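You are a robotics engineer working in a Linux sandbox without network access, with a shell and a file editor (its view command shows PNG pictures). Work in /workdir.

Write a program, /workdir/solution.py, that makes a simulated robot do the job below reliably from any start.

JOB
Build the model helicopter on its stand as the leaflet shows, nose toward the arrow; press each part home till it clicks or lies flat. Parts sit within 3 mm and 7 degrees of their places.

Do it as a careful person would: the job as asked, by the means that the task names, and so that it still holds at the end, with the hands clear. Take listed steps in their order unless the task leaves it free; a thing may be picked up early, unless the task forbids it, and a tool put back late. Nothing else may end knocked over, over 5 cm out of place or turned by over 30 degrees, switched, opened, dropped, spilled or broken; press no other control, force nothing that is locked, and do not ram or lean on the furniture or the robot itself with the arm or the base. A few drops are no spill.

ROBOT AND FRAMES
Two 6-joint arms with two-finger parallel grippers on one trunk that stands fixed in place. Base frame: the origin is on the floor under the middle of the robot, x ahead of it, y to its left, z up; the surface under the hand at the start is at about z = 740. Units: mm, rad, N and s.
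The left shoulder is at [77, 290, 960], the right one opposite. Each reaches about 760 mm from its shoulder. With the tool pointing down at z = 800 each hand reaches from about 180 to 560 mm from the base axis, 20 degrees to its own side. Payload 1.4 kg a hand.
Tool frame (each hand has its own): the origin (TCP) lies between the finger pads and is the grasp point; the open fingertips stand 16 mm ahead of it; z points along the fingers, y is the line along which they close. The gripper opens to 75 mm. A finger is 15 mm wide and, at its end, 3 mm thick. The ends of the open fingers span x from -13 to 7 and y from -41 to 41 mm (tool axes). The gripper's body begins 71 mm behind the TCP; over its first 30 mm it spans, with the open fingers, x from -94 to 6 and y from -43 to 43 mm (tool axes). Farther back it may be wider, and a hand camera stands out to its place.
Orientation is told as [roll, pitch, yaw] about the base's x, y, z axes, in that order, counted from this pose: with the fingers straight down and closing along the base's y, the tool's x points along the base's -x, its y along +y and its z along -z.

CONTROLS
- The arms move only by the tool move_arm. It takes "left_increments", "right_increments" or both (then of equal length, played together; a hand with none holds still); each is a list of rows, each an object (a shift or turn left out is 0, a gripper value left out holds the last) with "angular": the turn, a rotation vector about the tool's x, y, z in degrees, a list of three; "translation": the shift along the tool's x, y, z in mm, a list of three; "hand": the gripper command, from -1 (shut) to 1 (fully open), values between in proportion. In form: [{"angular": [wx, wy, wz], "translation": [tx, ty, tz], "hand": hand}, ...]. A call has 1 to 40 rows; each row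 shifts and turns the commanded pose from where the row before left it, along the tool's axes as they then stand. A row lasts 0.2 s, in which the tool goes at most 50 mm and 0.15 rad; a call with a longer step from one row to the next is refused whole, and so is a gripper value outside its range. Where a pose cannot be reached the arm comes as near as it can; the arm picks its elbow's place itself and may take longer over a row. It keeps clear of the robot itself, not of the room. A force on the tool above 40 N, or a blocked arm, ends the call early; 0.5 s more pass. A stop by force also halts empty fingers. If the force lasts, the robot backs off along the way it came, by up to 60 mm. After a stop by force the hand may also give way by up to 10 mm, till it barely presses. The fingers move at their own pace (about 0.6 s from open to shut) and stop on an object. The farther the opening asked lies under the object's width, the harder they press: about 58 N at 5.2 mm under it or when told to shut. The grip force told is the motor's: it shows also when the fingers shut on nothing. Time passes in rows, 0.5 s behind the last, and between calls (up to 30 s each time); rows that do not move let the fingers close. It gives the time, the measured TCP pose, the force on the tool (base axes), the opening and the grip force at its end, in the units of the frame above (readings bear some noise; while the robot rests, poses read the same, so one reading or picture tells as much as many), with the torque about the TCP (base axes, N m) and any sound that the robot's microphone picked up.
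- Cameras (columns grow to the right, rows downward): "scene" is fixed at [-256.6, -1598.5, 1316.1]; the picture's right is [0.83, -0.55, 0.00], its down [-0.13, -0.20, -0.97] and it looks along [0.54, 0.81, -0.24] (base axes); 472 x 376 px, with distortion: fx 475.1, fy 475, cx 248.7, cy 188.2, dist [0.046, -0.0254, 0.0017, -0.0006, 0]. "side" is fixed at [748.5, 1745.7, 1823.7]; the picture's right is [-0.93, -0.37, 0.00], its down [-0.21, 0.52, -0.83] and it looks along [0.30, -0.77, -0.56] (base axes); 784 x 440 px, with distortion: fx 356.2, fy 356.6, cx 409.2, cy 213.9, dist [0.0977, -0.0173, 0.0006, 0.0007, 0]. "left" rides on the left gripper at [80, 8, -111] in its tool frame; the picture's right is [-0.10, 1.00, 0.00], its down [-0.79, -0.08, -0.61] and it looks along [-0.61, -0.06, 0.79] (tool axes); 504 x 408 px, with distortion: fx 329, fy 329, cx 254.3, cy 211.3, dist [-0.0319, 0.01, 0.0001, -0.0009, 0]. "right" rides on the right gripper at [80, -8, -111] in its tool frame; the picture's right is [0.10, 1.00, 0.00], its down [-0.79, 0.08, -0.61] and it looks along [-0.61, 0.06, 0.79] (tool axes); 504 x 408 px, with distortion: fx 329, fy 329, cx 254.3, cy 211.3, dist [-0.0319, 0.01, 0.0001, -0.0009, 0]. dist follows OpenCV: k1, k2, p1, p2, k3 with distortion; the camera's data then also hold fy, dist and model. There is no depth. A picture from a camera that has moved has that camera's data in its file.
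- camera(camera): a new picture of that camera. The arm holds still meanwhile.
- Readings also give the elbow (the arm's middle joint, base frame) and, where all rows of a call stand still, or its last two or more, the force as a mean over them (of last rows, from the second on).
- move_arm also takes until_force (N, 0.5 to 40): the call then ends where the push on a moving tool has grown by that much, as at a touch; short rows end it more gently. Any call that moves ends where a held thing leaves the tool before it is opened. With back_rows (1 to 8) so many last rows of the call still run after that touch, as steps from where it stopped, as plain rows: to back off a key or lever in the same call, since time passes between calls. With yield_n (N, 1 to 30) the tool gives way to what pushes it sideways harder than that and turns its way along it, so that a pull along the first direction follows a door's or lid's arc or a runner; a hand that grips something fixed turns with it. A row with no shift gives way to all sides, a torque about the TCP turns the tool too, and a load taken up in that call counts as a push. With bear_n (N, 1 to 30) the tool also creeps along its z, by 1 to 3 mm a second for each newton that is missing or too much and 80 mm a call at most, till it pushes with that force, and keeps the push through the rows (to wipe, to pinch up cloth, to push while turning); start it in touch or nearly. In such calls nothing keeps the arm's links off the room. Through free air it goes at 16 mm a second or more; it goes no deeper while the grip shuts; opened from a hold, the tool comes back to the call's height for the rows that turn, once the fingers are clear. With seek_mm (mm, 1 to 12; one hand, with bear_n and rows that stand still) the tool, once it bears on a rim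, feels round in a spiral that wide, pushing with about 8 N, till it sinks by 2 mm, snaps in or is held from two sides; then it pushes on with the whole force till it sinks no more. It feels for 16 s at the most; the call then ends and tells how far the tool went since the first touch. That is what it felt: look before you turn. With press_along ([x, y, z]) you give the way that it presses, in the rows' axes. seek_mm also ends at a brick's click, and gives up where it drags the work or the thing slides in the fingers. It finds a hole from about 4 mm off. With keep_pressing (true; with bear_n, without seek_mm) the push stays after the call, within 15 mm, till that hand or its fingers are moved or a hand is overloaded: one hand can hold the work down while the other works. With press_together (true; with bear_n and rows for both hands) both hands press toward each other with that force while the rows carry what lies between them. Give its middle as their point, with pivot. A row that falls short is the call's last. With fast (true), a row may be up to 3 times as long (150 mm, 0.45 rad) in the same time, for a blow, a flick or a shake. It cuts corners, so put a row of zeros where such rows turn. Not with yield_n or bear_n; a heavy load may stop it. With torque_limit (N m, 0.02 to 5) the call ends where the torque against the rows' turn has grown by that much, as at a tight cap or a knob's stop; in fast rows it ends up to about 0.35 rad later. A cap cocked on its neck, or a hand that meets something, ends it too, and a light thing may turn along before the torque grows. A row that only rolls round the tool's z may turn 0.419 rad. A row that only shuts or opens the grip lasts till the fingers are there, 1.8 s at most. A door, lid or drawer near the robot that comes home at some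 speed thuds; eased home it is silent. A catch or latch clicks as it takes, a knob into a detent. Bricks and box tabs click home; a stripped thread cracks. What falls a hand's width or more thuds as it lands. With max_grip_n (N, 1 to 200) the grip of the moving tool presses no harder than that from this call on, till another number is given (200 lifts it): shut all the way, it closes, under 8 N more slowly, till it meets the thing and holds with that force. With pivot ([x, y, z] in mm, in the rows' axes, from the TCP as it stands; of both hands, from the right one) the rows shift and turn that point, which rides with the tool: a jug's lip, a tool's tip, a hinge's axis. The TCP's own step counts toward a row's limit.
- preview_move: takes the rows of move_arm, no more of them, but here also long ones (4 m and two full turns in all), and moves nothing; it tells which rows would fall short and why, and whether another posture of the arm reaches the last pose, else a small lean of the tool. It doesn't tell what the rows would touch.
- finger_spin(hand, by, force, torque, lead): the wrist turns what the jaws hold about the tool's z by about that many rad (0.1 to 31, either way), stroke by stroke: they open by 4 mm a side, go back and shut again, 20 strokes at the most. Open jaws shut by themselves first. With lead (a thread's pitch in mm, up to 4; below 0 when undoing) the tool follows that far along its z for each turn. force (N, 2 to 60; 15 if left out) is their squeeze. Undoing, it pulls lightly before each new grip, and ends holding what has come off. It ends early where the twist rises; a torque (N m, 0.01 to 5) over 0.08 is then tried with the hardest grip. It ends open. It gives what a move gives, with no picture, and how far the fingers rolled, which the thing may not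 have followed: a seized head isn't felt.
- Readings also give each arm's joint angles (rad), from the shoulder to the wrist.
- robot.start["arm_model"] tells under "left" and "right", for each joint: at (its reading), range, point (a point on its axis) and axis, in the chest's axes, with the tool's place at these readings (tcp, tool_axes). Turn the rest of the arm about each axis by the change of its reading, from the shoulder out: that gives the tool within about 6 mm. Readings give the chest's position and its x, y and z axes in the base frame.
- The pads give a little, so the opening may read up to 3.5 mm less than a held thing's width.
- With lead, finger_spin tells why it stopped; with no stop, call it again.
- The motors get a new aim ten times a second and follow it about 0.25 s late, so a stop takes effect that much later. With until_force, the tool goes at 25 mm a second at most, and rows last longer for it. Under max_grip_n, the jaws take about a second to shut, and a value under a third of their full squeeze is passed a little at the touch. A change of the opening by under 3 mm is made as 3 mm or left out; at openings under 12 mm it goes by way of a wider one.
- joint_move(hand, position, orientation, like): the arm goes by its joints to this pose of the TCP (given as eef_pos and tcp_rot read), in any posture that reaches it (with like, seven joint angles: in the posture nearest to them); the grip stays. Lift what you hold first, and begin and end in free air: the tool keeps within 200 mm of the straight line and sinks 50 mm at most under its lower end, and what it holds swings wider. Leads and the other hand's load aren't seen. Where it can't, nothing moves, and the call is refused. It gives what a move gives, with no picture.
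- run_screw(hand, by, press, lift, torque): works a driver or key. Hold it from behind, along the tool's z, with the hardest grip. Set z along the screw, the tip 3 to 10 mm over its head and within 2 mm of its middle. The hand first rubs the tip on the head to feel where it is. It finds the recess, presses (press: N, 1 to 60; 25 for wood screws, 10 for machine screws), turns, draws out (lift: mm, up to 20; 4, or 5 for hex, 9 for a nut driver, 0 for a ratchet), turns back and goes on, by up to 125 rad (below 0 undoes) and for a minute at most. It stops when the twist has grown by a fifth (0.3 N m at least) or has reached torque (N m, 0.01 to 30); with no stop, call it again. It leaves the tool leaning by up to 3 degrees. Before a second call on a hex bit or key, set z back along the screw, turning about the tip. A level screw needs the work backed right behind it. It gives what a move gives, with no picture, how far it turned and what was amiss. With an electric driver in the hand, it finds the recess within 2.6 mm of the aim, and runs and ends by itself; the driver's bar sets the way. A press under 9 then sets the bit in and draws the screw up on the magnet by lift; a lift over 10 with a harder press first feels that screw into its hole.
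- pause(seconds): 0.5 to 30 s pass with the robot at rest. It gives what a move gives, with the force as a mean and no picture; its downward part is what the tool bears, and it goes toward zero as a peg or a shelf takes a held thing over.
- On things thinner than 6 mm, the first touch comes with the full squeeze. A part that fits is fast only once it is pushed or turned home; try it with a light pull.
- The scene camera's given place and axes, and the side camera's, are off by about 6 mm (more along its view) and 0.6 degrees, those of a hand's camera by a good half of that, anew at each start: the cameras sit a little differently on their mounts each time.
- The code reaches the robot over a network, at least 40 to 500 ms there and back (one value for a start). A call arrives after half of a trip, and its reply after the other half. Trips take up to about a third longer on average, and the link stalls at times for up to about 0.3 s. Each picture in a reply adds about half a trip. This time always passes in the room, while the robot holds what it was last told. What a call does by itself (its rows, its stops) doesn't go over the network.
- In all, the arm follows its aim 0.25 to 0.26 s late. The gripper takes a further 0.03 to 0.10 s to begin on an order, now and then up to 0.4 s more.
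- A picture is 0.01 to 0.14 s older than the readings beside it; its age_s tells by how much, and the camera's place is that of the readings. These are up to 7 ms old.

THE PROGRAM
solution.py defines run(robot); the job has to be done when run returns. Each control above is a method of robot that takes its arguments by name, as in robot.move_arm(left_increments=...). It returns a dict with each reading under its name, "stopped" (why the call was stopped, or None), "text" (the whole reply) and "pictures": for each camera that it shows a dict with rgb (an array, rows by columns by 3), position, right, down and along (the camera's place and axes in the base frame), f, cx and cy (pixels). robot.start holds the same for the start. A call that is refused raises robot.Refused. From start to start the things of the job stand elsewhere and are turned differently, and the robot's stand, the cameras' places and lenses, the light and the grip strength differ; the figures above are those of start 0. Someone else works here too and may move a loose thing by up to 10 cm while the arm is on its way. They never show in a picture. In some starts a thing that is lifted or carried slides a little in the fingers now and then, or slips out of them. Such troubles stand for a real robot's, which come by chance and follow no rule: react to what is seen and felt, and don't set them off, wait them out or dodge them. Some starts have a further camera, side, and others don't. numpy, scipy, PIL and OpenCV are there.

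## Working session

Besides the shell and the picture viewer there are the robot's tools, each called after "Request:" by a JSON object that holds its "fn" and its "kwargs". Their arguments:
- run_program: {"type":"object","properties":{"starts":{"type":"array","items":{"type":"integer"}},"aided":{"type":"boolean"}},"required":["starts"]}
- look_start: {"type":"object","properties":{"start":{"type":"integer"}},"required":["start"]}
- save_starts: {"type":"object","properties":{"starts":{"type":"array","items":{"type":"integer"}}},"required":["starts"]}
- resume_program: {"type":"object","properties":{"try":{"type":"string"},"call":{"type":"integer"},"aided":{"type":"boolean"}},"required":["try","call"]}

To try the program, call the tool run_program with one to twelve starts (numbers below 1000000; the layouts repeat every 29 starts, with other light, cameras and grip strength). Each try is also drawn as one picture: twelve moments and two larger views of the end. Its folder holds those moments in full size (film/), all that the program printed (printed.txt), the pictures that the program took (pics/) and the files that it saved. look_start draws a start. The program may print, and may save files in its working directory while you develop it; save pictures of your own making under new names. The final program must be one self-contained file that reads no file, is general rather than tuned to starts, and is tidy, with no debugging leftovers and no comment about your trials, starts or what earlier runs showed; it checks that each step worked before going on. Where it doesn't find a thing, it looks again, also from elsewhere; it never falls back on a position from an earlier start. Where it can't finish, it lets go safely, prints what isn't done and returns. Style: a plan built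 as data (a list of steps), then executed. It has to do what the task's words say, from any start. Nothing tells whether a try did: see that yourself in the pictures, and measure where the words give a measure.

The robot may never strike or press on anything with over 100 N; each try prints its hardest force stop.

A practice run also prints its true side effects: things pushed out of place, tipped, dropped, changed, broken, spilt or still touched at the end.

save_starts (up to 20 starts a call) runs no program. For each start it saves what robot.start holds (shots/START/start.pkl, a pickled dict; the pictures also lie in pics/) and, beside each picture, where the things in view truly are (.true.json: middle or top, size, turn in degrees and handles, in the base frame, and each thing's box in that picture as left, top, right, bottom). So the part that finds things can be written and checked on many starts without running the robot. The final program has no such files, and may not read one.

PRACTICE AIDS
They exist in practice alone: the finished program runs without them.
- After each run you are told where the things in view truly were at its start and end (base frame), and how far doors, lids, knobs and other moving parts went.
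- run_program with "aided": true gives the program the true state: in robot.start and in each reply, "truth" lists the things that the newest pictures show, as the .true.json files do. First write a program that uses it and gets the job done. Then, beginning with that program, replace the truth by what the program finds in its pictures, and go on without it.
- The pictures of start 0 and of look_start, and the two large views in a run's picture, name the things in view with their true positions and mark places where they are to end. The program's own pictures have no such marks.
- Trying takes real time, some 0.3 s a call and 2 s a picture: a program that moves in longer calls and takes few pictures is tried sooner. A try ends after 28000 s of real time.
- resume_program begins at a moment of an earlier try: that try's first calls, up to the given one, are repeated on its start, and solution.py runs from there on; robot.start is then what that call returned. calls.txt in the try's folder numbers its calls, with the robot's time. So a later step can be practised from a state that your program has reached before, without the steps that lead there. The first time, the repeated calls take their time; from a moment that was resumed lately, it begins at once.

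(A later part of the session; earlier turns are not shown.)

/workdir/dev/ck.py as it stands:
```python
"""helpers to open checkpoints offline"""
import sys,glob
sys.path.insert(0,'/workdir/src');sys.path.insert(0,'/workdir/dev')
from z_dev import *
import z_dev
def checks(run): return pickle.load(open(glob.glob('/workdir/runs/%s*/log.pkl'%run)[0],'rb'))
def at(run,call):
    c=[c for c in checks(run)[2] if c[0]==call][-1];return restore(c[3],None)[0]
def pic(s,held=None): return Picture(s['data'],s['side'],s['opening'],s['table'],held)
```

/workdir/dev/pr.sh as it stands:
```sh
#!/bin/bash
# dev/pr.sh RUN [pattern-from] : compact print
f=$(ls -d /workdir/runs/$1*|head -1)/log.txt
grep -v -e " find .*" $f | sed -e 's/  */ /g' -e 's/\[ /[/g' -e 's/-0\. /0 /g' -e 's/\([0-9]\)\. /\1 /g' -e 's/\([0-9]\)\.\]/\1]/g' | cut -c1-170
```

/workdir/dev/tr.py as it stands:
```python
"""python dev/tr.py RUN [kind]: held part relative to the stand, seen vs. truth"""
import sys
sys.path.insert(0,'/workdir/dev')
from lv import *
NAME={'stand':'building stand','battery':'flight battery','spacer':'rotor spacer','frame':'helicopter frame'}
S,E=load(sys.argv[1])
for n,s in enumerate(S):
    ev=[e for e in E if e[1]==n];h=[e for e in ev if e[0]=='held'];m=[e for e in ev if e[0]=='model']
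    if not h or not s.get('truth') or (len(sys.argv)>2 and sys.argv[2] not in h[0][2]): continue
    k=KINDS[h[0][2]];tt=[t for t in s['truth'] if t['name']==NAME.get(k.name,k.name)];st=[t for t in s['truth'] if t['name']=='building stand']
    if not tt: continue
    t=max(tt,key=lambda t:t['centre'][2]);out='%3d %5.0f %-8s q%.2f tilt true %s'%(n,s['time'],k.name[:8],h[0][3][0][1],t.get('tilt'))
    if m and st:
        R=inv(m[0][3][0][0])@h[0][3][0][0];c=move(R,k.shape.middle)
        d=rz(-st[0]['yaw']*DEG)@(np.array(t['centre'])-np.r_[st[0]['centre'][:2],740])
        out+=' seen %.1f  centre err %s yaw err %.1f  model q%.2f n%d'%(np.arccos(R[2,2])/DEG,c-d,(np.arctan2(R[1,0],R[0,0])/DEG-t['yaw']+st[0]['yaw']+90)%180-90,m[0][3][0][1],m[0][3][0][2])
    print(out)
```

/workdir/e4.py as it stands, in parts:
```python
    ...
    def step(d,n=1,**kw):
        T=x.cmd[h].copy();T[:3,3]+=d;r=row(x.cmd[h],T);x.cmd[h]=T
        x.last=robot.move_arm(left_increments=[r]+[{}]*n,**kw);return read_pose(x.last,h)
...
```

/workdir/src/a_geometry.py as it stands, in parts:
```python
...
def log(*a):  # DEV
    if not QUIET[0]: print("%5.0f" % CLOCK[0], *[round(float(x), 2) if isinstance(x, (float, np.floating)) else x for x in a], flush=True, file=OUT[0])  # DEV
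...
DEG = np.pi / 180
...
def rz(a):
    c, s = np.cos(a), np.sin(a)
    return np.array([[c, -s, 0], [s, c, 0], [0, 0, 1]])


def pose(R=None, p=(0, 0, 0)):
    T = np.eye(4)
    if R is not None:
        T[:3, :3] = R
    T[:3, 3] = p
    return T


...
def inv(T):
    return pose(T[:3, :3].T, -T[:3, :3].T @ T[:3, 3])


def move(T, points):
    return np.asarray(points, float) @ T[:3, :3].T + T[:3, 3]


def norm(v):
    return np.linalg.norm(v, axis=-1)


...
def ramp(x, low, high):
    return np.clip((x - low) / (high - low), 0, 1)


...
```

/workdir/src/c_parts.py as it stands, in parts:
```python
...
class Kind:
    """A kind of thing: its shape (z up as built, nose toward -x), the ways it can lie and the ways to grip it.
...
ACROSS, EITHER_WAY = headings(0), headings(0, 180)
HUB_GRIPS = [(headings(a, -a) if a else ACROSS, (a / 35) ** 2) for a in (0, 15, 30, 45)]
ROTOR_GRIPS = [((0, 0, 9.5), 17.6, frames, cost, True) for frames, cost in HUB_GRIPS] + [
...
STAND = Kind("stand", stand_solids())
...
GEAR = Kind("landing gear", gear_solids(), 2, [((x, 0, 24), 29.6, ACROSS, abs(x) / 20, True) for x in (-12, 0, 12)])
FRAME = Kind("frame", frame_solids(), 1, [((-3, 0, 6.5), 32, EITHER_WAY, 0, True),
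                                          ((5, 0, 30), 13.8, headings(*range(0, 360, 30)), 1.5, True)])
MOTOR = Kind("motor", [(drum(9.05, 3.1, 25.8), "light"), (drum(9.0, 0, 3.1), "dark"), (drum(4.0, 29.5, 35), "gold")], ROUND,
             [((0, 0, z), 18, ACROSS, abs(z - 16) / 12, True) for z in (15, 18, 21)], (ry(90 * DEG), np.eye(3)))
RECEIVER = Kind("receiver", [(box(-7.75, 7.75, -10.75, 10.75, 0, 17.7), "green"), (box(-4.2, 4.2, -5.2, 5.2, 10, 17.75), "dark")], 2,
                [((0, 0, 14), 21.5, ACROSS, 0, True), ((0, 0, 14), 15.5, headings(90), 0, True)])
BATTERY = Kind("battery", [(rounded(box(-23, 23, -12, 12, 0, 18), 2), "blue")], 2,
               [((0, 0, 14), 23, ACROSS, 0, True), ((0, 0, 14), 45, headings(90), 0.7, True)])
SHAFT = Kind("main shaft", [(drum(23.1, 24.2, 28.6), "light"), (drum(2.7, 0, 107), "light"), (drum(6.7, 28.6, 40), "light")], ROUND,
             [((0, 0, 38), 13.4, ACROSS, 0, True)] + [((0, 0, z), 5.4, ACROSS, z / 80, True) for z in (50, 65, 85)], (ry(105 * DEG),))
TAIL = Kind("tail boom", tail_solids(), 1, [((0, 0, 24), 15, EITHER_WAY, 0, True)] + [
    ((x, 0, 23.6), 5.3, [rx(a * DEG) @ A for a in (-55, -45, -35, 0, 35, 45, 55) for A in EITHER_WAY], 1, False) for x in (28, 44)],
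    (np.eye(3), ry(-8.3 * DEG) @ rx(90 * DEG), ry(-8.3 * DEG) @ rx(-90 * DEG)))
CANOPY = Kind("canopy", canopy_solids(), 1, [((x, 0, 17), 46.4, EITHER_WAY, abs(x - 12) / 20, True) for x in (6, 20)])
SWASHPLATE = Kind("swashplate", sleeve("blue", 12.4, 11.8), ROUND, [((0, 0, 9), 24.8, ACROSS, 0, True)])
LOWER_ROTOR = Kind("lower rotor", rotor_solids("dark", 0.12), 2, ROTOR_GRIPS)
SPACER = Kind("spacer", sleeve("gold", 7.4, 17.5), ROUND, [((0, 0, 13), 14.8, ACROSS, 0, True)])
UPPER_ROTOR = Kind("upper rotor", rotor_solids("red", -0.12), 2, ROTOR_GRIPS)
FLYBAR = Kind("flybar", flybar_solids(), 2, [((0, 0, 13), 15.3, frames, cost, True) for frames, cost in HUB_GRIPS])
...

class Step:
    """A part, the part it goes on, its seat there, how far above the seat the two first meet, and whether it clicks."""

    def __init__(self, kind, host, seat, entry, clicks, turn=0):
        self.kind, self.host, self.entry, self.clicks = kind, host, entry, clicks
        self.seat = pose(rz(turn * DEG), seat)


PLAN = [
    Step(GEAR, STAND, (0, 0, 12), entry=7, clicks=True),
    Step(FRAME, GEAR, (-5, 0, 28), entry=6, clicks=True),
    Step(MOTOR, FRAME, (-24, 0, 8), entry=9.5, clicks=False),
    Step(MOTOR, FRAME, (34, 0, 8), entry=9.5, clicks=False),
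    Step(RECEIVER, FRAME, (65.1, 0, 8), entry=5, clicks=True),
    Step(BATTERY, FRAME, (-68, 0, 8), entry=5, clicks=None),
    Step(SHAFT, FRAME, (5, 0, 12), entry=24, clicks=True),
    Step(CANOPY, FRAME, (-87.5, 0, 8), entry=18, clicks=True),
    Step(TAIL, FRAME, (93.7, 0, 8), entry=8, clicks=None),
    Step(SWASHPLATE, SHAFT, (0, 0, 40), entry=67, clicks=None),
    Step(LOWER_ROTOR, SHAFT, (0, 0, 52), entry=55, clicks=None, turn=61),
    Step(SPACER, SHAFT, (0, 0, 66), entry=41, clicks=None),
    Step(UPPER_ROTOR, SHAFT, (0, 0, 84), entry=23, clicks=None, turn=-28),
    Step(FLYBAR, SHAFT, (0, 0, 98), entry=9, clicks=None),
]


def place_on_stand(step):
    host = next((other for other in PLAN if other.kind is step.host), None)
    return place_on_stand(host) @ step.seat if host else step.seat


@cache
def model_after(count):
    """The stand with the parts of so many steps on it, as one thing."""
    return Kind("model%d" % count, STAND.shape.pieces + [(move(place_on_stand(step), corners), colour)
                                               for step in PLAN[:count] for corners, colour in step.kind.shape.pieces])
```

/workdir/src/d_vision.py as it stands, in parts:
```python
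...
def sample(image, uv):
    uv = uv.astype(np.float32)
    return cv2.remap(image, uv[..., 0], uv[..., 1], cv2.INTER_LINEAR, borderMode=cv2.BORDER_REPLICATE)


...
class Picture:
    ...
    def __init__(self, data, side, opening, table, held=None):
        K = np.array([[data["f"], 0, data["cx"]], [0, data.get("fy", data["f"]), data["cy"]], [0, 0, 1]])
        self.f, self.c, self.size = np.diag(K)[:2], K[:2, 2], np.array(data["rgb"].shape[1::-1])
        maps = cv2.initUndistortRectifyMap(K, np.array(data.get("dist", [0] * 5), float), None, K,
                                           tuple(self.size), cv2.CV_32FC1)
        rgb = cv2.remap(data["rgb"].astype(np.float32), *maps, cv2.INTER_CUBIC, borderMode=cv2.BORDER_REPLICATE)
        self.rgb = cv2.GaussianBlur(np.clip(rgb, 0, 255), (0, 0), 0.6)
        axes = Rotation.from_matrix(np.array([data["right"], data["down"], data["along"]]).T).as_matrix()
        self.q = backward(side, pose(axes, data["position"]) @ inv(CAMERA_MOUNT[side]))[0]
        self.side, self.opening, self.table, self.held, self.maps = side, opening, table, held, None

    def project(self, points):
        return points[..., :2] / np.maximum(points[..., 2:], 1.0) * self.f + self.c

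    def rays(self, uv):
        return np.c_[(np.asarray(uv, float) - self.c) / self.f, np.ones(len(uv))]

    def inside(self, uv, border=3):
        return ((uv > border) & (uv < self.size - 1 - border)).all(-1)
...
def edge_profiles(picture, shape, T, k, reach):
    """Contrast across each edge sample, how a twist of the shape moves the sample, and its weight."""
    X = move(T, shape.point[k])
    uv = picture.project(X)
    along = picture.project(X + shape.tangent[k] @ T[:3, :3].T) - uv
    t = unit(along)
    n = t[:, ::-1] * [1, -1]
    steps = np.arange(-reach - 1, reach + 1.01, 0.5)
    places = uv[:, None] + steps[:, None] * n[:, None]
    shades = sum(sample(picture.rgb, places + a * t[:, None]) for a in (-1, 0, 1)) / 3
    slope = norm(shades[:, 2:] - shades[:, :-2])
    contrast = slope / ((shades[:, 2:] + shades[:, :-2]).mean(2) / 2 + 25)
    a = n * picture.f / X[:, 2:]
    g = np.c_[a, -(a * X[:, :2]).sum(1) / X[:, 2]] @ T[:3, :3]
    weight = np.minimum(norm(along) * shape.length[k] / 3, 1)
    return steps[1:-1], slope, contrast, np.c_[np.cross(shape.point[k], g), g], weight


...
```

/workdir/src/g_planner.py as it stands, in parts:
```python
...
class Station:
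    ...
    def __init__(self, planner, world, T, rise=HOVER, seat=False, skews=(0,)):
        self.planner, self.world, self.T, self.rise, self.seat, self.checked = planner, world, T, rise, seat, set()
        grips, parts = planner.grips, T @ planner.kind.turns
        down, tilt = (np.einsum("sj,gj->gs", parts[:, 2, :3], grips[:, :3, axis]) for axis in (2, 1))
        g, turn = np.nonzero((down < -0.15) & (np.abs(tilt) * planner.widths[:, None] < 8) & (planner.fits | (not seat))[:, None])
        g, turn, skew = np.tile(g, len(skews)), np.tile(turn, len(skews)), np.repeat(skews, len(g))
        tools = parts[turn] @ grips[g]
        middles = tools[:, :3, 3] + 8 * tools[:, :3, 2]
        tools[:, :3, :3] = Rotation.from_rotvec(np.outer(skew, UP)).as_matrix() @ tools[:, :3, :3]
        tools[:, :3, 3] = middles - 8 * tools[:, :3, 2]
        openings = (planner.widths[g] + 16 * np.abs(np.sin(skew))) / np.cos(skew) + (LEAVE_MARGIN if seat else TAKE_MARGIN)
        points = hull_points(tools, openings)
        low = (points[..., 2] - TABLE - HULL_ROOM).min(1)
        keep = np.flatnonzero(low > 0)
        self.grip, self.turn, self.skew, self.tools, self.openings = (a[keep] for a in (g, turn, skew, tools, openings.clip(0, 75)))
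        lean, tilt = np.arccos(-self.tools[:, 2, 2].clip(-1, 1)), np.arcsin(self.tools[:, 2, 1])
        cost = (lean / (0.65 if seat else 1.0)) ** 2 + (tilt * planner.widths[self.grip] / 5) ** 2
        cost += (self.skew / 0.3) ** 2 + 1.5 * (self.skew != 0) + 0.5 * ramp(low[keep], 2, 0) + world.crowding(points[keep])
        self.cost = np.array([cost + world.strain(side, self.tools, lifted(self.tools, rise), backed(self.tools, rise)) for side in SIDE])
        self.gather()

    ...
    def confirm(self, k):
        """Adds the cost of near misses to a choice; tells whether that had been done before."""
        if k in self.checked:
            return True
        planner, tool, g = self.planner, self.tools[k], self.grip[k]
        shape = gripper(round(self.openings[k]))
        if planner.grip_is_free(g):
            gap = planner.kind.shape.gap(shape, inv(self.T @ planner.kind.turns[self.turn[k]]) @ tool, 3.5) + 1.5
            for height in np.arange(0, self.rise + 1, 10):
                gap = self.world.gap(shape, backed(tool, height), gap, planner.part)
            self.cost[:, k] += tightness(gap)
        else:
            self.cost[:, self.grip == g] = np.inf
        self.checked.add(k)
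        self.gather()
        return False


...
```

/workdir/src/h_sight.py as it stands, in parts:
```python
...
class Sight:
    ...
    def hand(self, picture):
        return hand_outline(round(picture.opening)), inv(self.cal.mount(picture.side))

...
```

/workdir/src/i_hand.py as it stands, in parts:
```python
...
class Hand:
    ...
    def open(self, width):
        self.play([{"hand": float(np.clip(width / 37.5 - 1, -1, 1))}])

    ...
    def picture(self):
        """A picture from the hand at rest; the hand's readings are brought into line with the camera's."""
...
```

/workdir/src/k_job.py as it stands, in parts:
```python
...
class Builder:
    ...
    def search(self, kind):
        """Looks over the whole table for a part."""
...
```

```bash
cd /workdir; export OMP_NUM_THREADS=1; python dev/tr.py 022_start3 canopy; python dev/tr.py 022_start0 canopy;python dev/tr.py 022_start1 canopy; python dev/tr.py 022_start2 motor;  python dev/tr.py 022_start2 battery; dev/pr.sh 022_start3 | awk '$1>=818 && $1<=900' | cut -c1-120
```

```text
 68   830 canopy   q0.74 tilt true 1 seen 0.8  centre err [ 1.5 -0.8  1.4] yaw err 0.1  model q0.63 n536
 69   862 canopy   q0.47 tilt true 5 seen 0.5  centre err [1.3 0.4 0. ] yaw err 0.4  model q0.60 n543
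 70   895 canopy   q0.62 tilt true 2
 71   896 canopy   q0.70 tilt true 3 seen 0.8  centre err [ 3.2 -0.9  2.4] yaw err 0.1  model q0.60 n520
 72   929 canopy   q0.73 tilt true 1 seen 0.8  centre err [1.8 0.9 2.6] yaw err -0.3  model q0.58 n539
 73   961 canopy   q0.72 tilt true 1 seen 0.8  centre err [1.3 0.6 2.1] yaw err -0.0  model q0.63 n541
 74   994 canopy   q0.69 tilt true 0 seen 1.0  centre err [ 2.1 -0.7  1.8] yaw err 0.6  model q0.62 n545
 57   607 canopy   q0.82 tilt true 1 seen 0.5  centre err [-1.   0.4  1.5] yaw err -0.2  model q0.81 n224
 58   638 canopy   q0.80 tilt true 1 seen 0.7  centre err [-1.   0.6  1.4] yaw err 0.3  model q0.80 n233
 67   735 canopy   q0.77 tilt true 0
 71   779 canopy   q0.79 tilt true 1 seen 0.7  centre err [-0.9  0.1  0.6] yaw err 0.3  model q0.75 n251
 35   332 motor    q0.50 tilt true 7 seen 1.4  centre err [-6.9 -0.8  1.2] yaw err -0.1  model q0.69 n1155
 36   371 motor    q0.42 tilt true 5
 37   372 motor    q0.43 tilt true 5 seen 0.8  centre err [-11.8  -1.8   1. ] yaw err -0.1  model q0.70 n1203
 38   411 motor    q0.32 tilt true 4
 39   413 motor    q0.52 tilt true 2 seen 1.1  centre err [-16.4  -2.   -4.7] yaw err -1.1  model q0.70 n1188
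 40   434 motor    q0.36 tilt true 6 seen 0.6  centre err [-14.9  -1.6  -4.8] yaw err -1.9  model q0.69 n1232
 41   454 motor    q0.32 tilt true 8
 42   455 motor    q0.46 tilt true 8
 43   457 motor    q0.47 tilt true 7 seen 0.2  centre err [-22.7  -1.4  -7.3] yaw err -1.0  model q0.71 n1077
 44   493 motor    q0.33 tilt true 7 seen 0.4  centre err [-24.8  -1.6  -9.7] yaw err -1.1  model q0.70 n1051
 45   526 motor    q0.38 tilt true 8 seen 0.6  centre err [-24.2  -2.1 -10.1] yaw err -1.8  model q0.71 n1084
 46   562 motor    q0.43 tilt true 7 seen 0.7  centre err [-25.5  -2.3  -9.6] yaw err -1.5  model q0.71 n1050
 47   612 motor    q0.03 tilt true 4
 51   653 motor    q0.56 tilt true 0 seen 1.1  centre err [0.2 0.4 0.7] yaw err -57.8  model q0.59 n1498
 55   724 motor    q0.70 tilt true 0 seen 0.5  centre err [0.9 1.6 0.5] yaw err -1.1  model q0.64 n1356
 66   887 battery  q0.88 tilt true 3 seen 0.4  centre err [-0.8  0.4  1.8] yaw err 0.1  model q0.62 n669
 67   912 battery  q0.90 tilt true 4 seen 1.0  centre err [-0.9 -0.3  2.2] yaw err -0.1  model q0.62 n654
 68   956 battery  q0.89 tilt true 3 seen 0.2  centre err [-1.   0.1  1.7] yaw err -0.0  model q0.61 n688
 69   980 battery  q0.89 tilt true 3 seen 0.5  centre err [-0.5  0.2  2. ] yaw err 0.1  model q0.63 n639
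 70  1014 battery  q0.89 tilt true 3
 74  1049 battery  q0.85 tilt true 2 seen 0.3  centre err [ 2.  -0.7  1. ] yaw err 0.5  model q0.59 n790
 75  1090 battery  q0.91 tilt true 2 seen 0.3  centre err [1.8 0.2 1.6] yaw err 0.0  model q0.59 n806
 76  1116 battery  q0.91 tilt true 2 seen 0.2  centre err [ 1.8 -0.7  1.6] yaw err 0.1  model q0.58 n808
 818 CHECK 392
 818 == canopy l+10w46
 830 held q 0.74 0.72 187 [-1 -1.4 0.3 -1.3 -0.1 0.8]
 830 model [0 0 0.1 0.6 -1.7 0.1] q 0.63 536
 830 locate frame [0 0 -0.1 -0.1 -0.2 0 ] q 0.7 110
 835 land [0.1 0.3 0 ] [0.6 -0.3 21.3] h 21.27 F [1.2 -1.5 -0.1]
 836 land [0 0.4 0 ] [0.9 0.3 16.6] h 16.76 F [1.4 -1.7 0.5]
 837 land [0.1 0.3 -0.1] [0.1 0.7 13 ] h 13.04 F [-0.6 0 0.2]
 840 slide [-0.2 0.7 0 ] [1.2 -1.4 7 ] h 7.7 F [0.2 -0.3 2.9]
 841 slide [-0.2 0.7 0 ] [1.2 -1.4 7 ] h 7.62 F [-0.1 -0.3 2.5]
 843 press 6 [-0.2 0.7 0.1] [1.6 -0.7 6.3] h 7.57 F [-1.4 1.2 5.2]
 846 press 12 [-0.2 0.6 0.1] [0.4 -0.5 4.5] h 7.62 F [-0.5 1.6 12.3]
 848 press 17 [-0.2 0.5 0.1] [0.3 -0.1 3.6] h 7.97 F [1.1 -1 17.6]
 850 press 22 [0 0.5 0.2] [0.4 0.6 1.9] h 7.24 F [0.6 -0.5 21.5]
 852 press 27 [0.4 0 0 ] [-2 2 -2.4] h 4.15 F [1.3 -0.5 26.4]
 854 press 32 [0.7 -0.4 0.1] [-2.6 4.5 -8.9] h -1.22 F [2.9 -3.1 30.9]
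 858 relaxed [-0.3 1.5 0.1] [1.8 -1.3 3.1] h 3.35 F [-1.6 1.6 1.2]
 862 held q 0.47 0.5 190 [-1.7 4.5 -1 2.5 -0.2 4.4]
 862 model [0 0 0 0.4 -1 0.1] q 0.6 543
 862 locate frame [0.1 0 -0.1 -0.2 0 -0.1] q 0.69 124
 866 land [-0.3 0.4 -0.1] [1 -0.8 24.4] h 24.43 F [1 -1.4 -0.1]
 868 land [-0.4 0.7 -0.2] [1.6 -2.5 21.9] h 21.91 F [0.2 0 0.2]
 869 land [-0.4 0.7 -0.2] [1.2 -1.6 18.2] h 18.27 F [0.3 -0.4 0.4]
 871 leg [1.3 -1.2 -0.2] [-7.7 8 8.9] h 8.92 F [1.5 -2.4 -0.1] [-1.7 2.4] drag 0.8 push 2.3
 874 slide [0.2 0.3 -0.1] [-2.2 -0.4 7.2] h 7.73 F [-1.6 1.9 2.2]
 876 press 6 [0 0.1 -0.2] [-2.3 0.6 6 ] h 7.31 F [-1.8 1.8 5.1]
 878 press 12 [-0.3 -0.5 -0.3] [-2.1 1.9 4.1] h 7.15 F [-1.5 0.9 12.2]
 880 press 17 [-0.8 -1.2 -0.5] [-2.3 2.6 1.6] h 5.74 F [-1.9 0 16.7]
 883 press 22 [-0.7 -1.5 -0.6] [-3 3.2 -1 ] h 4.62 F [-2 -0.1 22.3]
 885 press 27 [-0.7 -2.1 -0.8] [-4.4 5.1 -4.4] h 2.16 F [-3 0.6 26.2]
 887 press 32 [-1 -3.2 -1 ] [-5.8 7.4 -10.8] h -3.15 F [-3.2 -0.1 30.6]
 891 relaxed [-2.3 -2 -1.1] [-2.6 1.9 0.8] h 1.21 F [-1.9 2 1.7]
 895 held q 0.5 0.62 183 [-1 0 0.6 -2.2 0.2 5.2]
 895 slid
 895 CHECK 429
 895 == canopy l+10w46
 896 held q 0.7 0.71 196 [1 -0.2 -0.3 1.8 -0.1 -0.3]
 896 model [0 0 0 0.4 -0.7 0.1] q 0.6 520
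 896 locate frame [0.1 0 0.1 -0.2 0.1 -0.1] q 0.72 148
```

```bash
cd /workdir; cat > /tmp/l1.py <<'E'
import glob,re,sys
for f in sorted(glob.glob('/workdir/runs/022_start[013]/log.txt')):
    L=[re.sub(r'\s+',' ',l[6:].strip()).replace('[ ','[').replace(' ]',']') for l in open(f)]
    out=[]
    for i,l in enumerate(L):
        if l.startswith('=='): kind=l.split()[1]
        if l.startswith('land') and not L[i+1].startswith('land'):
            v=re.findall(r'\[([^\]]*)\]',l);h=float(re.search(r' h (\S+)',l)[1])
            s='%s h%.1f F%s xy(%s)'%(kind[:5],h,v[2].split()[2],' '.join(v[1].split()[:2]))
            n=L[i+1]
            if n.startswith('leg'):
                v=re.findall(r'\[([^\]]*)\]',n);s+=' >h%.1f F%s xy(%s)'%(float(re.search(r' h (\S+)',n)[1]),v[2].split()[2],' '.join(v[1].split()[:2]))
            out.append(s)
    print(f);print('\n'.join(out))
E
python /tmp/l1.py
```

```text
/workdir/runs/022_start0/log.txt
landi h9.2 F1.6 xy(2.1 -2.2) >h4.2 F-0.1 xy(-0.5 1.5)
landi h8.6 F2.9 xy(2.7 -1.5) >h2.2 F0.6 xy(-1.6 0.9)
frame h1.7 F0.1 xy(-0.1 0.5)
motor h7.9 F1.4 xy(0.3 -0.2) >h0.6 F0.4 xy(-0.9 1.3)
motor h9.5 F1.5 xy(1.1 0.9) >h9.1 F2. xy(-0.9 -0.8)
recei h6.3 F3.1 xy(0.9 0.1) >h6.0 F2.7 xy(-1.5 0.5)
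batte h5.2 F0.2 xy(2.3 -1.7) >h4.5 F1.3 xy(-1.2 0.4)
main h22.3 F1.1 xy(0.9 1.2) >h14.9 F0.2 xy(-1. -2.)
canop h15.7 F0.5 xy(-0.8 -0.1) >h10.3 F-0.1 xy(2.8 1.5)
canop h18.2 F0.2 xy(0.5 -0.9) >h10.8 F0.1 xy(-9.8 8.)
tail h10.3 F2.5 xy(-0.7 -0.7) >h10.2 F2.6 xy(-0.9 0.6)
tail h10.6 F2.1 xy(0.1 -0.4) >h10.9 F3.2 xy(-1.1 1.5)
tail h10.4 F1.6 xy(-0.1 -0.6) >h10.1 F1.4 xy(-1.3 1.7)
tail h10.9 F2.2 xy(2.7 1.2) >h10.3 F2. xy(-0.1 0.4)
tail h12.2 F2.2 xy(1.8 0.8) >h11.7 F1.9 xy(-0.8 -0.)
tail h11.2 F3.6 xy(1.1 0.3) >h10.7 F2.1 xy(-1. -0.7)
tail h9.1 F2.5 xy(0.4 0.8) >h8.5 F3.1 xy(-0.5 -2.2)
tail h8.1 F2.5 xy(0.3 -0.1) >h7.8 F3.4 xy(-1.2 0.6)
swash h61.2 F0.5 xy(-0.6 0.1)
lower h50.7 F-0.1 xy(0.3 0.1)
space h37.4 F-0.1 xy(-0.7 0.2) >h34.2 F1. xy(0.3 2.)
upper h24.1 F2.4 xy(1.7 0.2) >h16.8 F0. xy(-2.8 -0.4)
flyba h7.7 F1.7 xy(-0.1 0.1) >h5.1 F0.3 xy(-0.3 -2.3)
/workdir/runs/022_start1/log.txt
landi h8.2 F1.7 xy(0.9 -0.5) >h2.3 F0.9 xy(-1.3 1.6)
frame h1.7 F0.1 xy(0.4 0.4)
motor h11.0 F1.6 xy(0.1 0.5) >h4.8 F1.4 xy(0.9 -4.1)
motor h10.7 F1.9 xy(-0. 0.6) >h10.2 F2.5 xy(1.3 -2.)
motor h9.1 F-0.1 xy(1. 0.6) >h8.2 F1. xy(-2.2 -1.1)
recei h5.2 F0.8 xy(1.5 1.5) >h1.0 F-0.1 xy(-0. -1.7)
batte h5.4 F3.3 xy(0.8 0.3) >h4.6 F2. xy(-3.8 -0.4)
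main h23.8 F1.6 xy(0.4 0.3) >h16.2 F0.3 xy(-0.2 -2.1)
canop h13.9 F0.6 xy(1.7 0.6)
tail h3.1 F0.2 xy(0.4 0.6)
swash h65.8 F0.9 xy(1.4 0.2) >h61.5 F-0.3 xy(-1.4 -0.5)
lower h57.6 F1.1 xy(2.4 -1.) >h57.4 F1.7 xy(-1.4 -0.1)
lower h57.7 F2.4 xy(2.8 -1.7) >h53.8 F0.8 xy(-4.8 2.9)
space h42.1 F1.1 xy(1.4 1.5) >h41.2 F2.1 xy(-1.4 -2.8)
upper h19.8 F0.2 xy(0.1 -1.1) >h13.2 F0.7 xy(-2.1 0.3)
flyba h8.2 F2.2 xy(0.8 -0.4) >h2.0 F0.7 xy(-2.3 2.)
/workdir/runs/022_start3/log.txt
landi h6.8 F2.6 xy(1.6 -1.6) >h6.4 F2.5 xy(0.1 -0.7)
frame h2.4 F-0.1 xy(0. -0.5)
motor h8.6 F1.8 xy(0.9 0.4) >h6.0 F-0.5 xy(0.3 -1.3)
motor h13.7 F2.6 xy(0. -0.5) >h7.9 F1. xy(0.7 3.)
motor h12.0 F2. xy(-0.4 -1.1) >h11.6 F2.8 xy(0.1 1.4)
motor h10.5 F2.2 xy(-0.3 -0.4) >h6.7 F1. xy(2.7 3.2)
motor h10.7 F2.5 xy(0.4 -0.6) >h9.4 F1.5 xy(0.8 2.4)
motor h10.1 F2.9 xy(-0.7 -0.6) >h6.6 F0.9 xy(1.6 2.5)
recei h4.8 F0.1 xy(1. 1.4) >h1.6 F0.3 xy(-1.5 -1.4)
batte h6.2 F1.1 xy(1.7 -1.5) >h2.3 F0.2 xy(-1.1 1.7)
main h23.1 F1.5 xy(2.2 1.3) >h22.6 F2.3 xy(-0.7 -0.4)
canop h13.0 F0.2 xy(0.1 0.7)
canop h18.3 F0.4 xy(1.2 -1.6) >h8.9 F-0.1 xy(-7.7 8.)
canop h11.4 F0. xy(0.3 -0.2)
canop h15.7 F0.1 xy(0.7 -0.4) >h7.6 F0.4 xy(-6.7 7.2)
canop h11.7 F0.4 xy(0.7 -0.4)
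canop h16.7 F0.5 xy(0.3 -0.8) >h8.4 F-0.3 xy(-5.7 9.)
```

```bash
cd /workdir; cp -r src old/src_022; python - <<'E'
import re
def sub(f,a,b,n=1):
    s=open('src/'+f).read();assert s.count(a)>=1,(f,a);assert n!=1 or s.count(a)==1,(f,a,s.count(a));open('src/'+f,'w').write(s.replace(a,b))
# ---- parts
sub('c_parts.py','for a in (0, 15, 30, 45)]','for a in (0, 12, 24)]')
s=open('src/c_parts.py').read();i=s.index('class Step:')
s=s[:i]+'''class Step:
    """A part, the part it goes on, its seat there, how far above the seat the two first meet, and whether it clicks."""

    def __init__(self, kind, host, seat, entry, clicks, turn=0):
        self.kind, self.host, self.entry, self.clicks = kind, host, entry, clicks
        self.seat = pose(rz(turn * DEG), seat)


PLAN = [
    Step(GEAR, STAND, (0, 0, 12), entry=7, clicks=True),
    Step(FRAME, GEAR, (-5, 0, 28), entry=6, clicks=True),
    Step(MOTOR, FRAME, (-24, 0, 8), entry=9.5, clicks=True),
    Step(MOTOR, FRAME, (34, 0, 8), entry=9.5, clicks=True),
    Step(RECEIVER, FRAME, (65.1, 0, 8), entry=5, clicks=True),
    Step(BATTERY, FRAME, (-68, 0, 8), entry=5, clicks=False),
    Step(SHAFT, FRAME, (5, 0, 12), entry=24, clicks=True),
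    Step(CANOPY, FRAME, (-87.5, 0, 8), entry=18, clicks=True),
    Step(TAIL, FRAME, (93.7, 0, 8), entry=8, clicks=True),
    Step(SWASHPLATE, SHAFT, (0, 0, 40), entry=67, clicks=False),
    Step(LOWER_ROTOR, SHAFT, (0, 0, 52), entry=55, clicks=False, turn=61),
    Step(SPACER, SHAFT, (0, 0, 66), entry=41, clicks=False),
    Step(UPPER_ROTOR, SHAFT, (0, 0, 84), entry=23, clicks=False, turn=-28),
    Step(FLYBAR, SHAFT, (0, 0, 98), entry=9, clicks=True),
]
SPINNING = (LOWER_ROTOR, UPPER_ROTOR, FLYBAR)


def place_on_stand(step):
    host = next((other for other in PLAN if other.kind is step.host), None)
    return place_on_stand(host) @ step.seat if host else step.seat


@cache
def model_after(count):
    """The stand with the parts of so many steps as one thing: without those that spin, and the most striking first."""
    parts = [(STAND, np.eye(4))] + [(step.kind, place_on_stand(step)) for step in PLAN[:count] if step.kind not in SPINNING]
    parts.sort(key=lambda part: part[0] is not CANOPY)
    return Kind("model%d" % count, [(move(T, corners), colour) for kind, T in parts for corners, colour in kind.shape.pieces])
'''
open('src/c_parts.py','w').write(s)
# ---- vision
sub('d_vision.py','''        self.side, self.opening, self.table, self.held, self.maps = side, opening, table, held, None
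''','''        self.side, self.opening, self.table, self.held, self.maps = side, opening, table, held, None
        self.layers = [self.rgb]

    def shared_with(self, other):
        """This picture with only the edges that the other one has too: those of what rides with the hand."""
        shared = copy(self)
        shared.layers = [self.rgb, other.rgb]
        return shared
''')
sub('d_vision.py','''    shades = sum(sample(picture.rgb, places + a * t[:, None]) for a in (-1, 0, 1)) / 3
    slope = norm(shades[:, 2:] - shades[:, :-2])
    contrast = slope / ((shades[:, 2:] + shades[:, :-2]).mean(2) / 2 + 25)
''','''    shades = np.array([sum(sample(rgb, places + a * t[:, None]) for a in (-1, 0, 1)) / 3 for rgb in picture.layers])
    slopes = norm(shades[:, :, 2:] - shades[:, :, :-2])
    slope, contrast = slopes.min(0), (slopes / ((shades[:, :, 2:] + shades[:, :, :-2]).mean(3) / 2 + 25)).min(0)
''')
# ---- planner
sub('g_planner.py','''        keep = np.flatnonzero(low > 0)
''','''        keep = np.flatnonzero(low > -7 * (g == len(planner.kind.grips)))
''')
sub('g_planner.py','0.5 * ramp(low[keep], 2, 0)','2.2 * ramp(low[keep], 2, -7)')
sub('g_planner.py','''            gap = planner.kind.shape.gap(shape, inv(self.T @ planner.kind.turns[self.turn[k]]) @ tool, 3.5) + 1.5
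''','''            gap = planner.kind.shape.gap(shape, inv(self.T @ planner.kind.turns[self.turn[k]]) @ tool, 3.5) + 1.5
            gap = max(gap, 2 * (g == len(planner.kind.grips)))
''')
E
cat dev/plantest.py; grep -n "mishaps\|\.later" src/*.py | cut -c1-150
```

```text
import sys,json,glob,time
sys.path.insert(0,'/workdir/src')
from k_job import *
np.set_printoptions(precision=1,suppress=True,linewidth=220)
K={'building stand':STAND,'flight battery':BATTERY,'swashplate':SWASHPLATE,'lower rotor':LOWER_ROTOR,'upper rotor':UPPER_ROTOR,'rotor spacer':SPACER,'landing gear':GEAR,'helicopter frame':FRAME,'main shaft':SHAFT,'tail boom':TAIL,'shaft block':BLOCK,'motor':MOTOR,'receiver':RECEIVER,'canopy':CANOPY,'flybar':FLYBAR}
def truth_pose(t,alt=0):
    k=K[t['name']];rest=k.rests[0][0]
    if k is TAIL and t['tilt']: rest=k.rests[1+alt][0]
    if k is SHAFT and not t['tilt']: rest=lifted(IN_BLOCK,TABLE)
    if k is MOTOR and not t['tilt']: rest=k.rests[1][0]
    T=placed(0,0,t['yaw']*DEG,rest);T[:2,3]+=np.array(t['centre'][:2])-move(T,k.shape.middle)[:2];return k,T
def layout(s):
    th={}
    for f in glob.glob(f'/workdir/shots/{s}/pics/*.true.json'):
        for t in json.load(open(f))['things']: th[t['name'],tuple(t['centre'])]=t
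    w=World();w.things=[Thing(*truth_pose(t,s%2)) for t in th.values() if t['name'] in K]
    w.set_stand([t for t in w.things if t.kind is STAND][0]);return w
def lean(T): return '%+d'%(np.degrees(np.arccos(-T[2,2]))*(-1 if T[2,0]>0 else 1))+('/t%d'%np.degrees(np.arcsin(T[2,1])) if abs(T[2,1])>.05 else '')
def desc(p): return ' '.join('SW:'+a.side[0]+lean(a.tool)+'@%d'%norm((a.end-a.tool)[:3,3]) if isinstance(a,Swing) else a.side[0]+lean(a.tool)+('s%d'%(a.skew/DEG) if a.skew else '')+('b' if not a.fits else '') for a in p)
def do(w,part,moves):
    w.things.remove(part);T=moves[0].after if isinstance(moves[0],Swing) else moves[1].station.T
    w.things.append(Thing(part.kind,T))
if __name__=='__main__':
  for s in (map(int,sys.argv[1:]) if sys.argv[1:] else range(29)):
    w=layout(s);out=[];t0=time.time();b=Builder.__new__(Builder);b.world=w;b.early_moves_left={st:4 for st in PLAN}
    for i,st in enumerate(PLAN):
        while (e:=b.early_moves()):
            out.append('[%d:%s %.0f %s]'%(i,e[1].kind.name[:5],e[1].later,desc(e[2])));do(w,*e[1:])
        c=w.loose(st.kind)
        if c:
            (cost,p),part=min(((Planner(w,st,x).solve(),x) for x in c),key=lambda a:a[0][0])
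            if cost>(12 if st.kind not in(MOTOR,SHAFT,TAIL) else 16): out.append('%s %.0f(%s)'%(st.kind.name[:5],cost,desc(p)))
            w.things.remove(part)
        else: out.append(st.kind.name[:5]+'?')
        w.build(st)
    print(s,'%ds'%(time.time()-t0),'; '.join(out),flush=True)
src/f_world.py:18:        self.kind, self.later = kind, None
src/f_world.py:38:        self.mishaps = []
src/g_planner.py:127:        for kind, grip in world.mishaps:
src/k_job.py:147:            self.world.mishaps.append((part.kind, pick.grip))
src/k_job.py:209:        self.world.mishaps.append((step.kind, hand.held.planned))
src/k_job.py:222:                if part.later is None:
src/k_job.py:223:                    part.later = Planner(world.after(first, part), step, part).solve()[0]
src/k_job.py:224:                if part.later > 15:
src/k_job.py:226:                    if cost < part.later - 1.5 and (cost < 17 or len(first) == 1
```

```bash
cd /workdir; export OMP_NUM_THREADS=1; python dev/lv.py 022_start2 list | tail -n +88 | head -40; python dev/sm.py 022_start2 canopy | cut -c1-200
```

```text
87 1325 r held:main shaft:0.72 model:model6:0.61 locate:frame:0.75
88 1390 r held:main shaft:0.68
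89 1396 r held:main shaft:0.68 model:model6:0.65 locate:frame:0.70
90 1426 r model:model7:0.67 locate:frame:0.75 locate:main shaft:0.70
91 1445 l measure:canopy:0.27 measure:canopy:0.68
92 1458 l measure:canopy:0.14 measure:canopy:0.75
93 1472 l measure:canopy:0.35
94 1481 l 
95 1485 l 
96 1489 l 
97 1493 l measure:canopy:0.93
98 1496 l 
99 1500 l 
100 1513 l measure:canopy:0.60
101 1528 l measure:canopy:0.14 measure:canopy:0.70
102 1542 l measure:canopy:0.16 measure:canopy:0.73
103 1554 l measure:canopy:0.52
104 1564 l grip:canopy:0.58
105 1582 l held:canopy:0.74 model:model7:0.57 locate:frame:0.64
106 1605 l model:model8:0.57 locate:frame:0.70 locate:canopy:0.69
107 1624 r measure:tail boom:0.72
108 1633 r grip:tail boom:0.78
109 1645 r held:tail boom:0.77
110 1655 r measure:tail boom:0.81
111 1661 r measure:tail boom:0.76
112 1668 r grip:tail boom:0.78
113 1682 r held:tail boom:0.63 model:model8:0.56 locate:frame:0.77
114 1726 r model:model9:0.62 locate:frame:0.83 locate:tail boom:0.64
115 1746 l measure:swashplate:0.90
116 1756 l grip:swashplate:0.83
117 1765 l held:swashplate:0.87 model:model9:0.64 locate:main shaft:0.66
118 1805 l model:model10:0.64 locate:main shaft:0.66 locate:swashplate:0.84
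119 1813 l measure:lower rotor:0.70
120 1821 l grip:lower rotor:0.29
121 1830 l held:lower rotor:0.30
122 1833 l held:lower rotor:0.54 model:model10:0.67 locate:main shaft:0.68
123 1882 l model:model11:0.40 locate:main shaft:0.40 locate:lower rotor:0.22
124 1894 l measure:spacer:0.53
125 1902 l grip:spacer:0.52
126 1910 l held:spacer:0.82 model:model11:0.47 locate:main shaft:0.50
##### 022_start2
1426/695 canopy l-35s-18w46 l-35w46: {not there} {find canopy 0.09 0.50 0.02 0.06 0.06 0.08 0.08 0.04 0.01 0.07 0.08 0.03 [595.4 509.5 740]}
1445/698 canopy l+35s-33w46 l+35w46: {not there} {find canopy 0.49 0.06 0.05 0.07 0.08 0.08 0.12 0.03 0.05 0.09 0.10 [589.3 511.3 740]}
1458/701 canopy l-40s-18w46 l-40w46: {not there} {find canopy 0.08 0.05 0.10 0.03 0.08 0.04 0.08 0.04 0.06 0.06 [588.9 515.2 740]} {find canopy 0.72 0.16 0.71 0.14 0.05 0.08 0.06 0.16 0.05 0.06 0.05 0
1500/704 canopy l-35s-18w46 l-35w46: {not there} {find canopy 0.52 0.17 0.07 0.04 0.08 0.07 0.05 0.09 0.04 0.07 0.04 [577.7 509.9 740]}
1528/729 canopy l+29s-18w46 l+29w46: {not there} {find canopy 0.39 0.07 0.06 0.04 0.01 0.03 0.06 0.03 0.04 0.04 0.02 [565.3 509.3 740]}
1542/733 canopy l-25w46 l-25w46: q0.58
1566/744 canopy l-25w46: |15 L1 s2 SNAP P12 h0.2 R[0.5 -0.1 -0.2 -0.2 0 -0.2]
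1605/762 tail boom r+39/t34w5 r+55/t-55w5 r+29w15 r+29w15: q0.78
1636/773 tail boom r+55/t-54w4 r+29w15 r+29w15:
1655/783 tail boom r+29w15 r+29w15: q0.78
1670/790 tail boom r+30w15: |9 L8 s3 SNAP P17 h0.6 R[-0.2 0 0.3 0 -0.4 0.5]
1726/815 swashplate l+19w24 l+19w24: q0.83
1758/828 swashplate l+19w23: |67 L1 s1 P32 h-5.8 R[0.2 0 0 0.1 -1.1 -0.8]
1805/850 lower rotor l+45w17 l+45w17: q0.29
1823/858 lower rotor l+45w16: SLID(0.2 0.3 247 [0.1 -7.2 -0.2 1 0 1.8])
1830/860 lower rotor l+52w16: SLID(0.35 0.54 240 [-1.7 -1.9 0 -1.5 0 -1.2]) |56 L1 {> stopped in row 6 (left hand): the force on the tool changed by as much as was asked} s45 {> stopped in row 5 (left
1882/881 spacer l-19w14 l-19w14: q0.52
1904/890 spacer l-19w13: |39 L1 s5 SNAP, SNAP, SNAP P17 h0.8 R[0.3 0.9 0 0.1 0.4 0.3]
1939/908 upper rotor r+40w17 r+40w17: down [-1.2 -0.9 -7.1] None [-0.7 -0.1 0.7]
1965/918 upper rotor r+40w17 r+40w17: down [-0.6 -2 -6.2] None [1.4 0.1 0.6]
1976/926 upper rotor SW:r-35/t33 r+35w17 r+35w17: {swung [-2.5 0.1 2.6] None} {find upper rotor 0.31 0.56 0.21 0.11 0.10 0.10 [646 -141.2 740]}
2004/936 upper rotor r+35w17 r+35w17: q0.73
2024/946 upper rotor r+34w17: SLID(0.27 0.87 169 [0.7 -1.1 4.3 1 0.5 -0.8]) {find None None}
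2056/962 upper rotor r+35w17: SLID(0.23 0.78 203 [1.4 0.2 3.9 0.9 0.6 -1]) {find None None}
2090/977 upper rotor r+35/t3w17: {find None None}
2124/992 upper rotor r+35w17: SLID(0.43 0.75 192 [1.7 2.7 2.9 -1 0.5 -0.4]) {find None None}
2158/1007 upper rotor r+32/t3w17: {find None None}
2192/1022 upper rotor r+32w17: {find None None}
2225/1037 upper rotor r+32/t2w17: {find None None}
2259/1052 upper rotor r+32/t3w17: {find None None}
2292/1066 upper rotor r+32w17: {find None None}
2326/1081 upper rotor r+32w17: SLID(0.62 0.72 195 [1.3 3.4 2.4 -1.1 0.3 -0.2]) {find None None}
2359/1095 upper rotor r+29/t3w17: {find None None}
2393/1110 upper rotor r+29/t3w17: {find None None}
2426/1125 upper rotor r+29w17: SLID(0.64 0.74 195 [0.8 2.8 2 -1.5 0.3 -0.7]) {find None None}
2460/1140 upper rotor r+26/t3w17: {find None None}
2495/1155 upper rotor r+26/t3w17: {find None None}
2529/1170 upper rotor r+24/t3w17: |18 s2 P32 h1.4
2574/1190 flybar r+19w15 r+19w15: q0.67
2594/1200 flybar r+19w14: {find None None}
2625/1214 flybar r+20w14: {find None None}
2658/1228 flybar r+20w14: SLID(0.53 0.73 170 [0.3 2.7 1.9 -1.3 0 1.2]) {find None None}
2691/1242 flybar r+17w14: {find None None}
2725/1256 flybar r+17w14: {find None None}
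2758/1270 flybar r+17w14: SLID(0.46 0.73 171 [0.7 -0.4 5 -0.6 0.1 0.5]) {find None None}
2793/1285 flybar r+17w14: {find None None}
2827/1299 flybar r+17w14: {find None None}
2860/1313 flybar r+17w14: {find None None}
2895/1328 flybar r+17w14: SLID(0.43 0.66 170 [0.8 -2.5 4 0.7 0.3 -1.2]) {find None None}
2929/1342 flybar r+20w14: SLID(0.64 0.73 158 [1.3 2.6 0.5 -1 0.3 1.1]) {find None None}
2962/1356 flybar r+17w14: {find None None}
2996/1370 flybar r+17w14: SLID(0.42 0.71 153 [1.3 -3.3 2.6 0 0 0]) {find None None}
3029/1384 flybar r+20w14: {find None None}
3062/1398 flybar r+18w14: {find None None}
3095/1412 flybar r+18w14: SLID(0.63 0.73 135 [1.2 3.1 2.3 -0.6 0.2 0.2]) {find None None}
3128/1426 flybar r+17w14: {find None None}
3162/1440 flybar r+17w14: {find None None}
3196/1454 flybar r+17w14: {find None None}
3231/1469 flybar r+17w14: {find None None}
3266/1484 flybar r+17w14: {find None None}
3301/1499 flybar r+17w14: {find None None}
3334/1513 flybar r+17w14: {find None None}
3368/1527 flybar r+17w14: {find None None}
3402/1541 flybar r+17w14: {find None None}
3435/1555 flybar r+17w14: {find None None}
3469/1569 flybar r+17w14: {find None None}
3503/1583 flybar r+17w14: {find None None}
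3537/1597 flybar r+17w14: {find None None}
```

```bash
cd /workdir; export OMP_NUM_THREADS=1; python dev/lv.py 022_start2 91 92 93 101 102 103 guess; python - <<'E'
import sys
sys.path.insert(0,'/workdir/dev')
from ck import *
S,E,C=checks('022_start2')
for n in (91,92,93,97,101,102,103):
    print(n,[(t['centre'],t['yaw']) for t in S[n]['truth'] if t['name']=='canopy'],S[n]['data']['position'])
E
```

```text
91 [([569.0, 514.0, 761.0], 110.0)] [597.6 515.7 926.4]
92 [([569.0, 514.0, 761.0], 110.0)] [527.  402.8 834.4]
93 [([569.0, 514.0, 761.0], 110.0)] [597.2 506.4 919.4]
97 [([569.0, 514.0, 761.0], 110.0)] [ 381.1  401.1 1045.4]
101 [([543.0, 512.0, 762.0], 96.0)] [601.3 513.3 908.1]
102 [([544.0, 513.0, 762.0], 96.0)] [520.8 395.  843.9]
103 [([544.0, 513.0, 762.0], 96.0)] [569.4 557.8 916.5]
```

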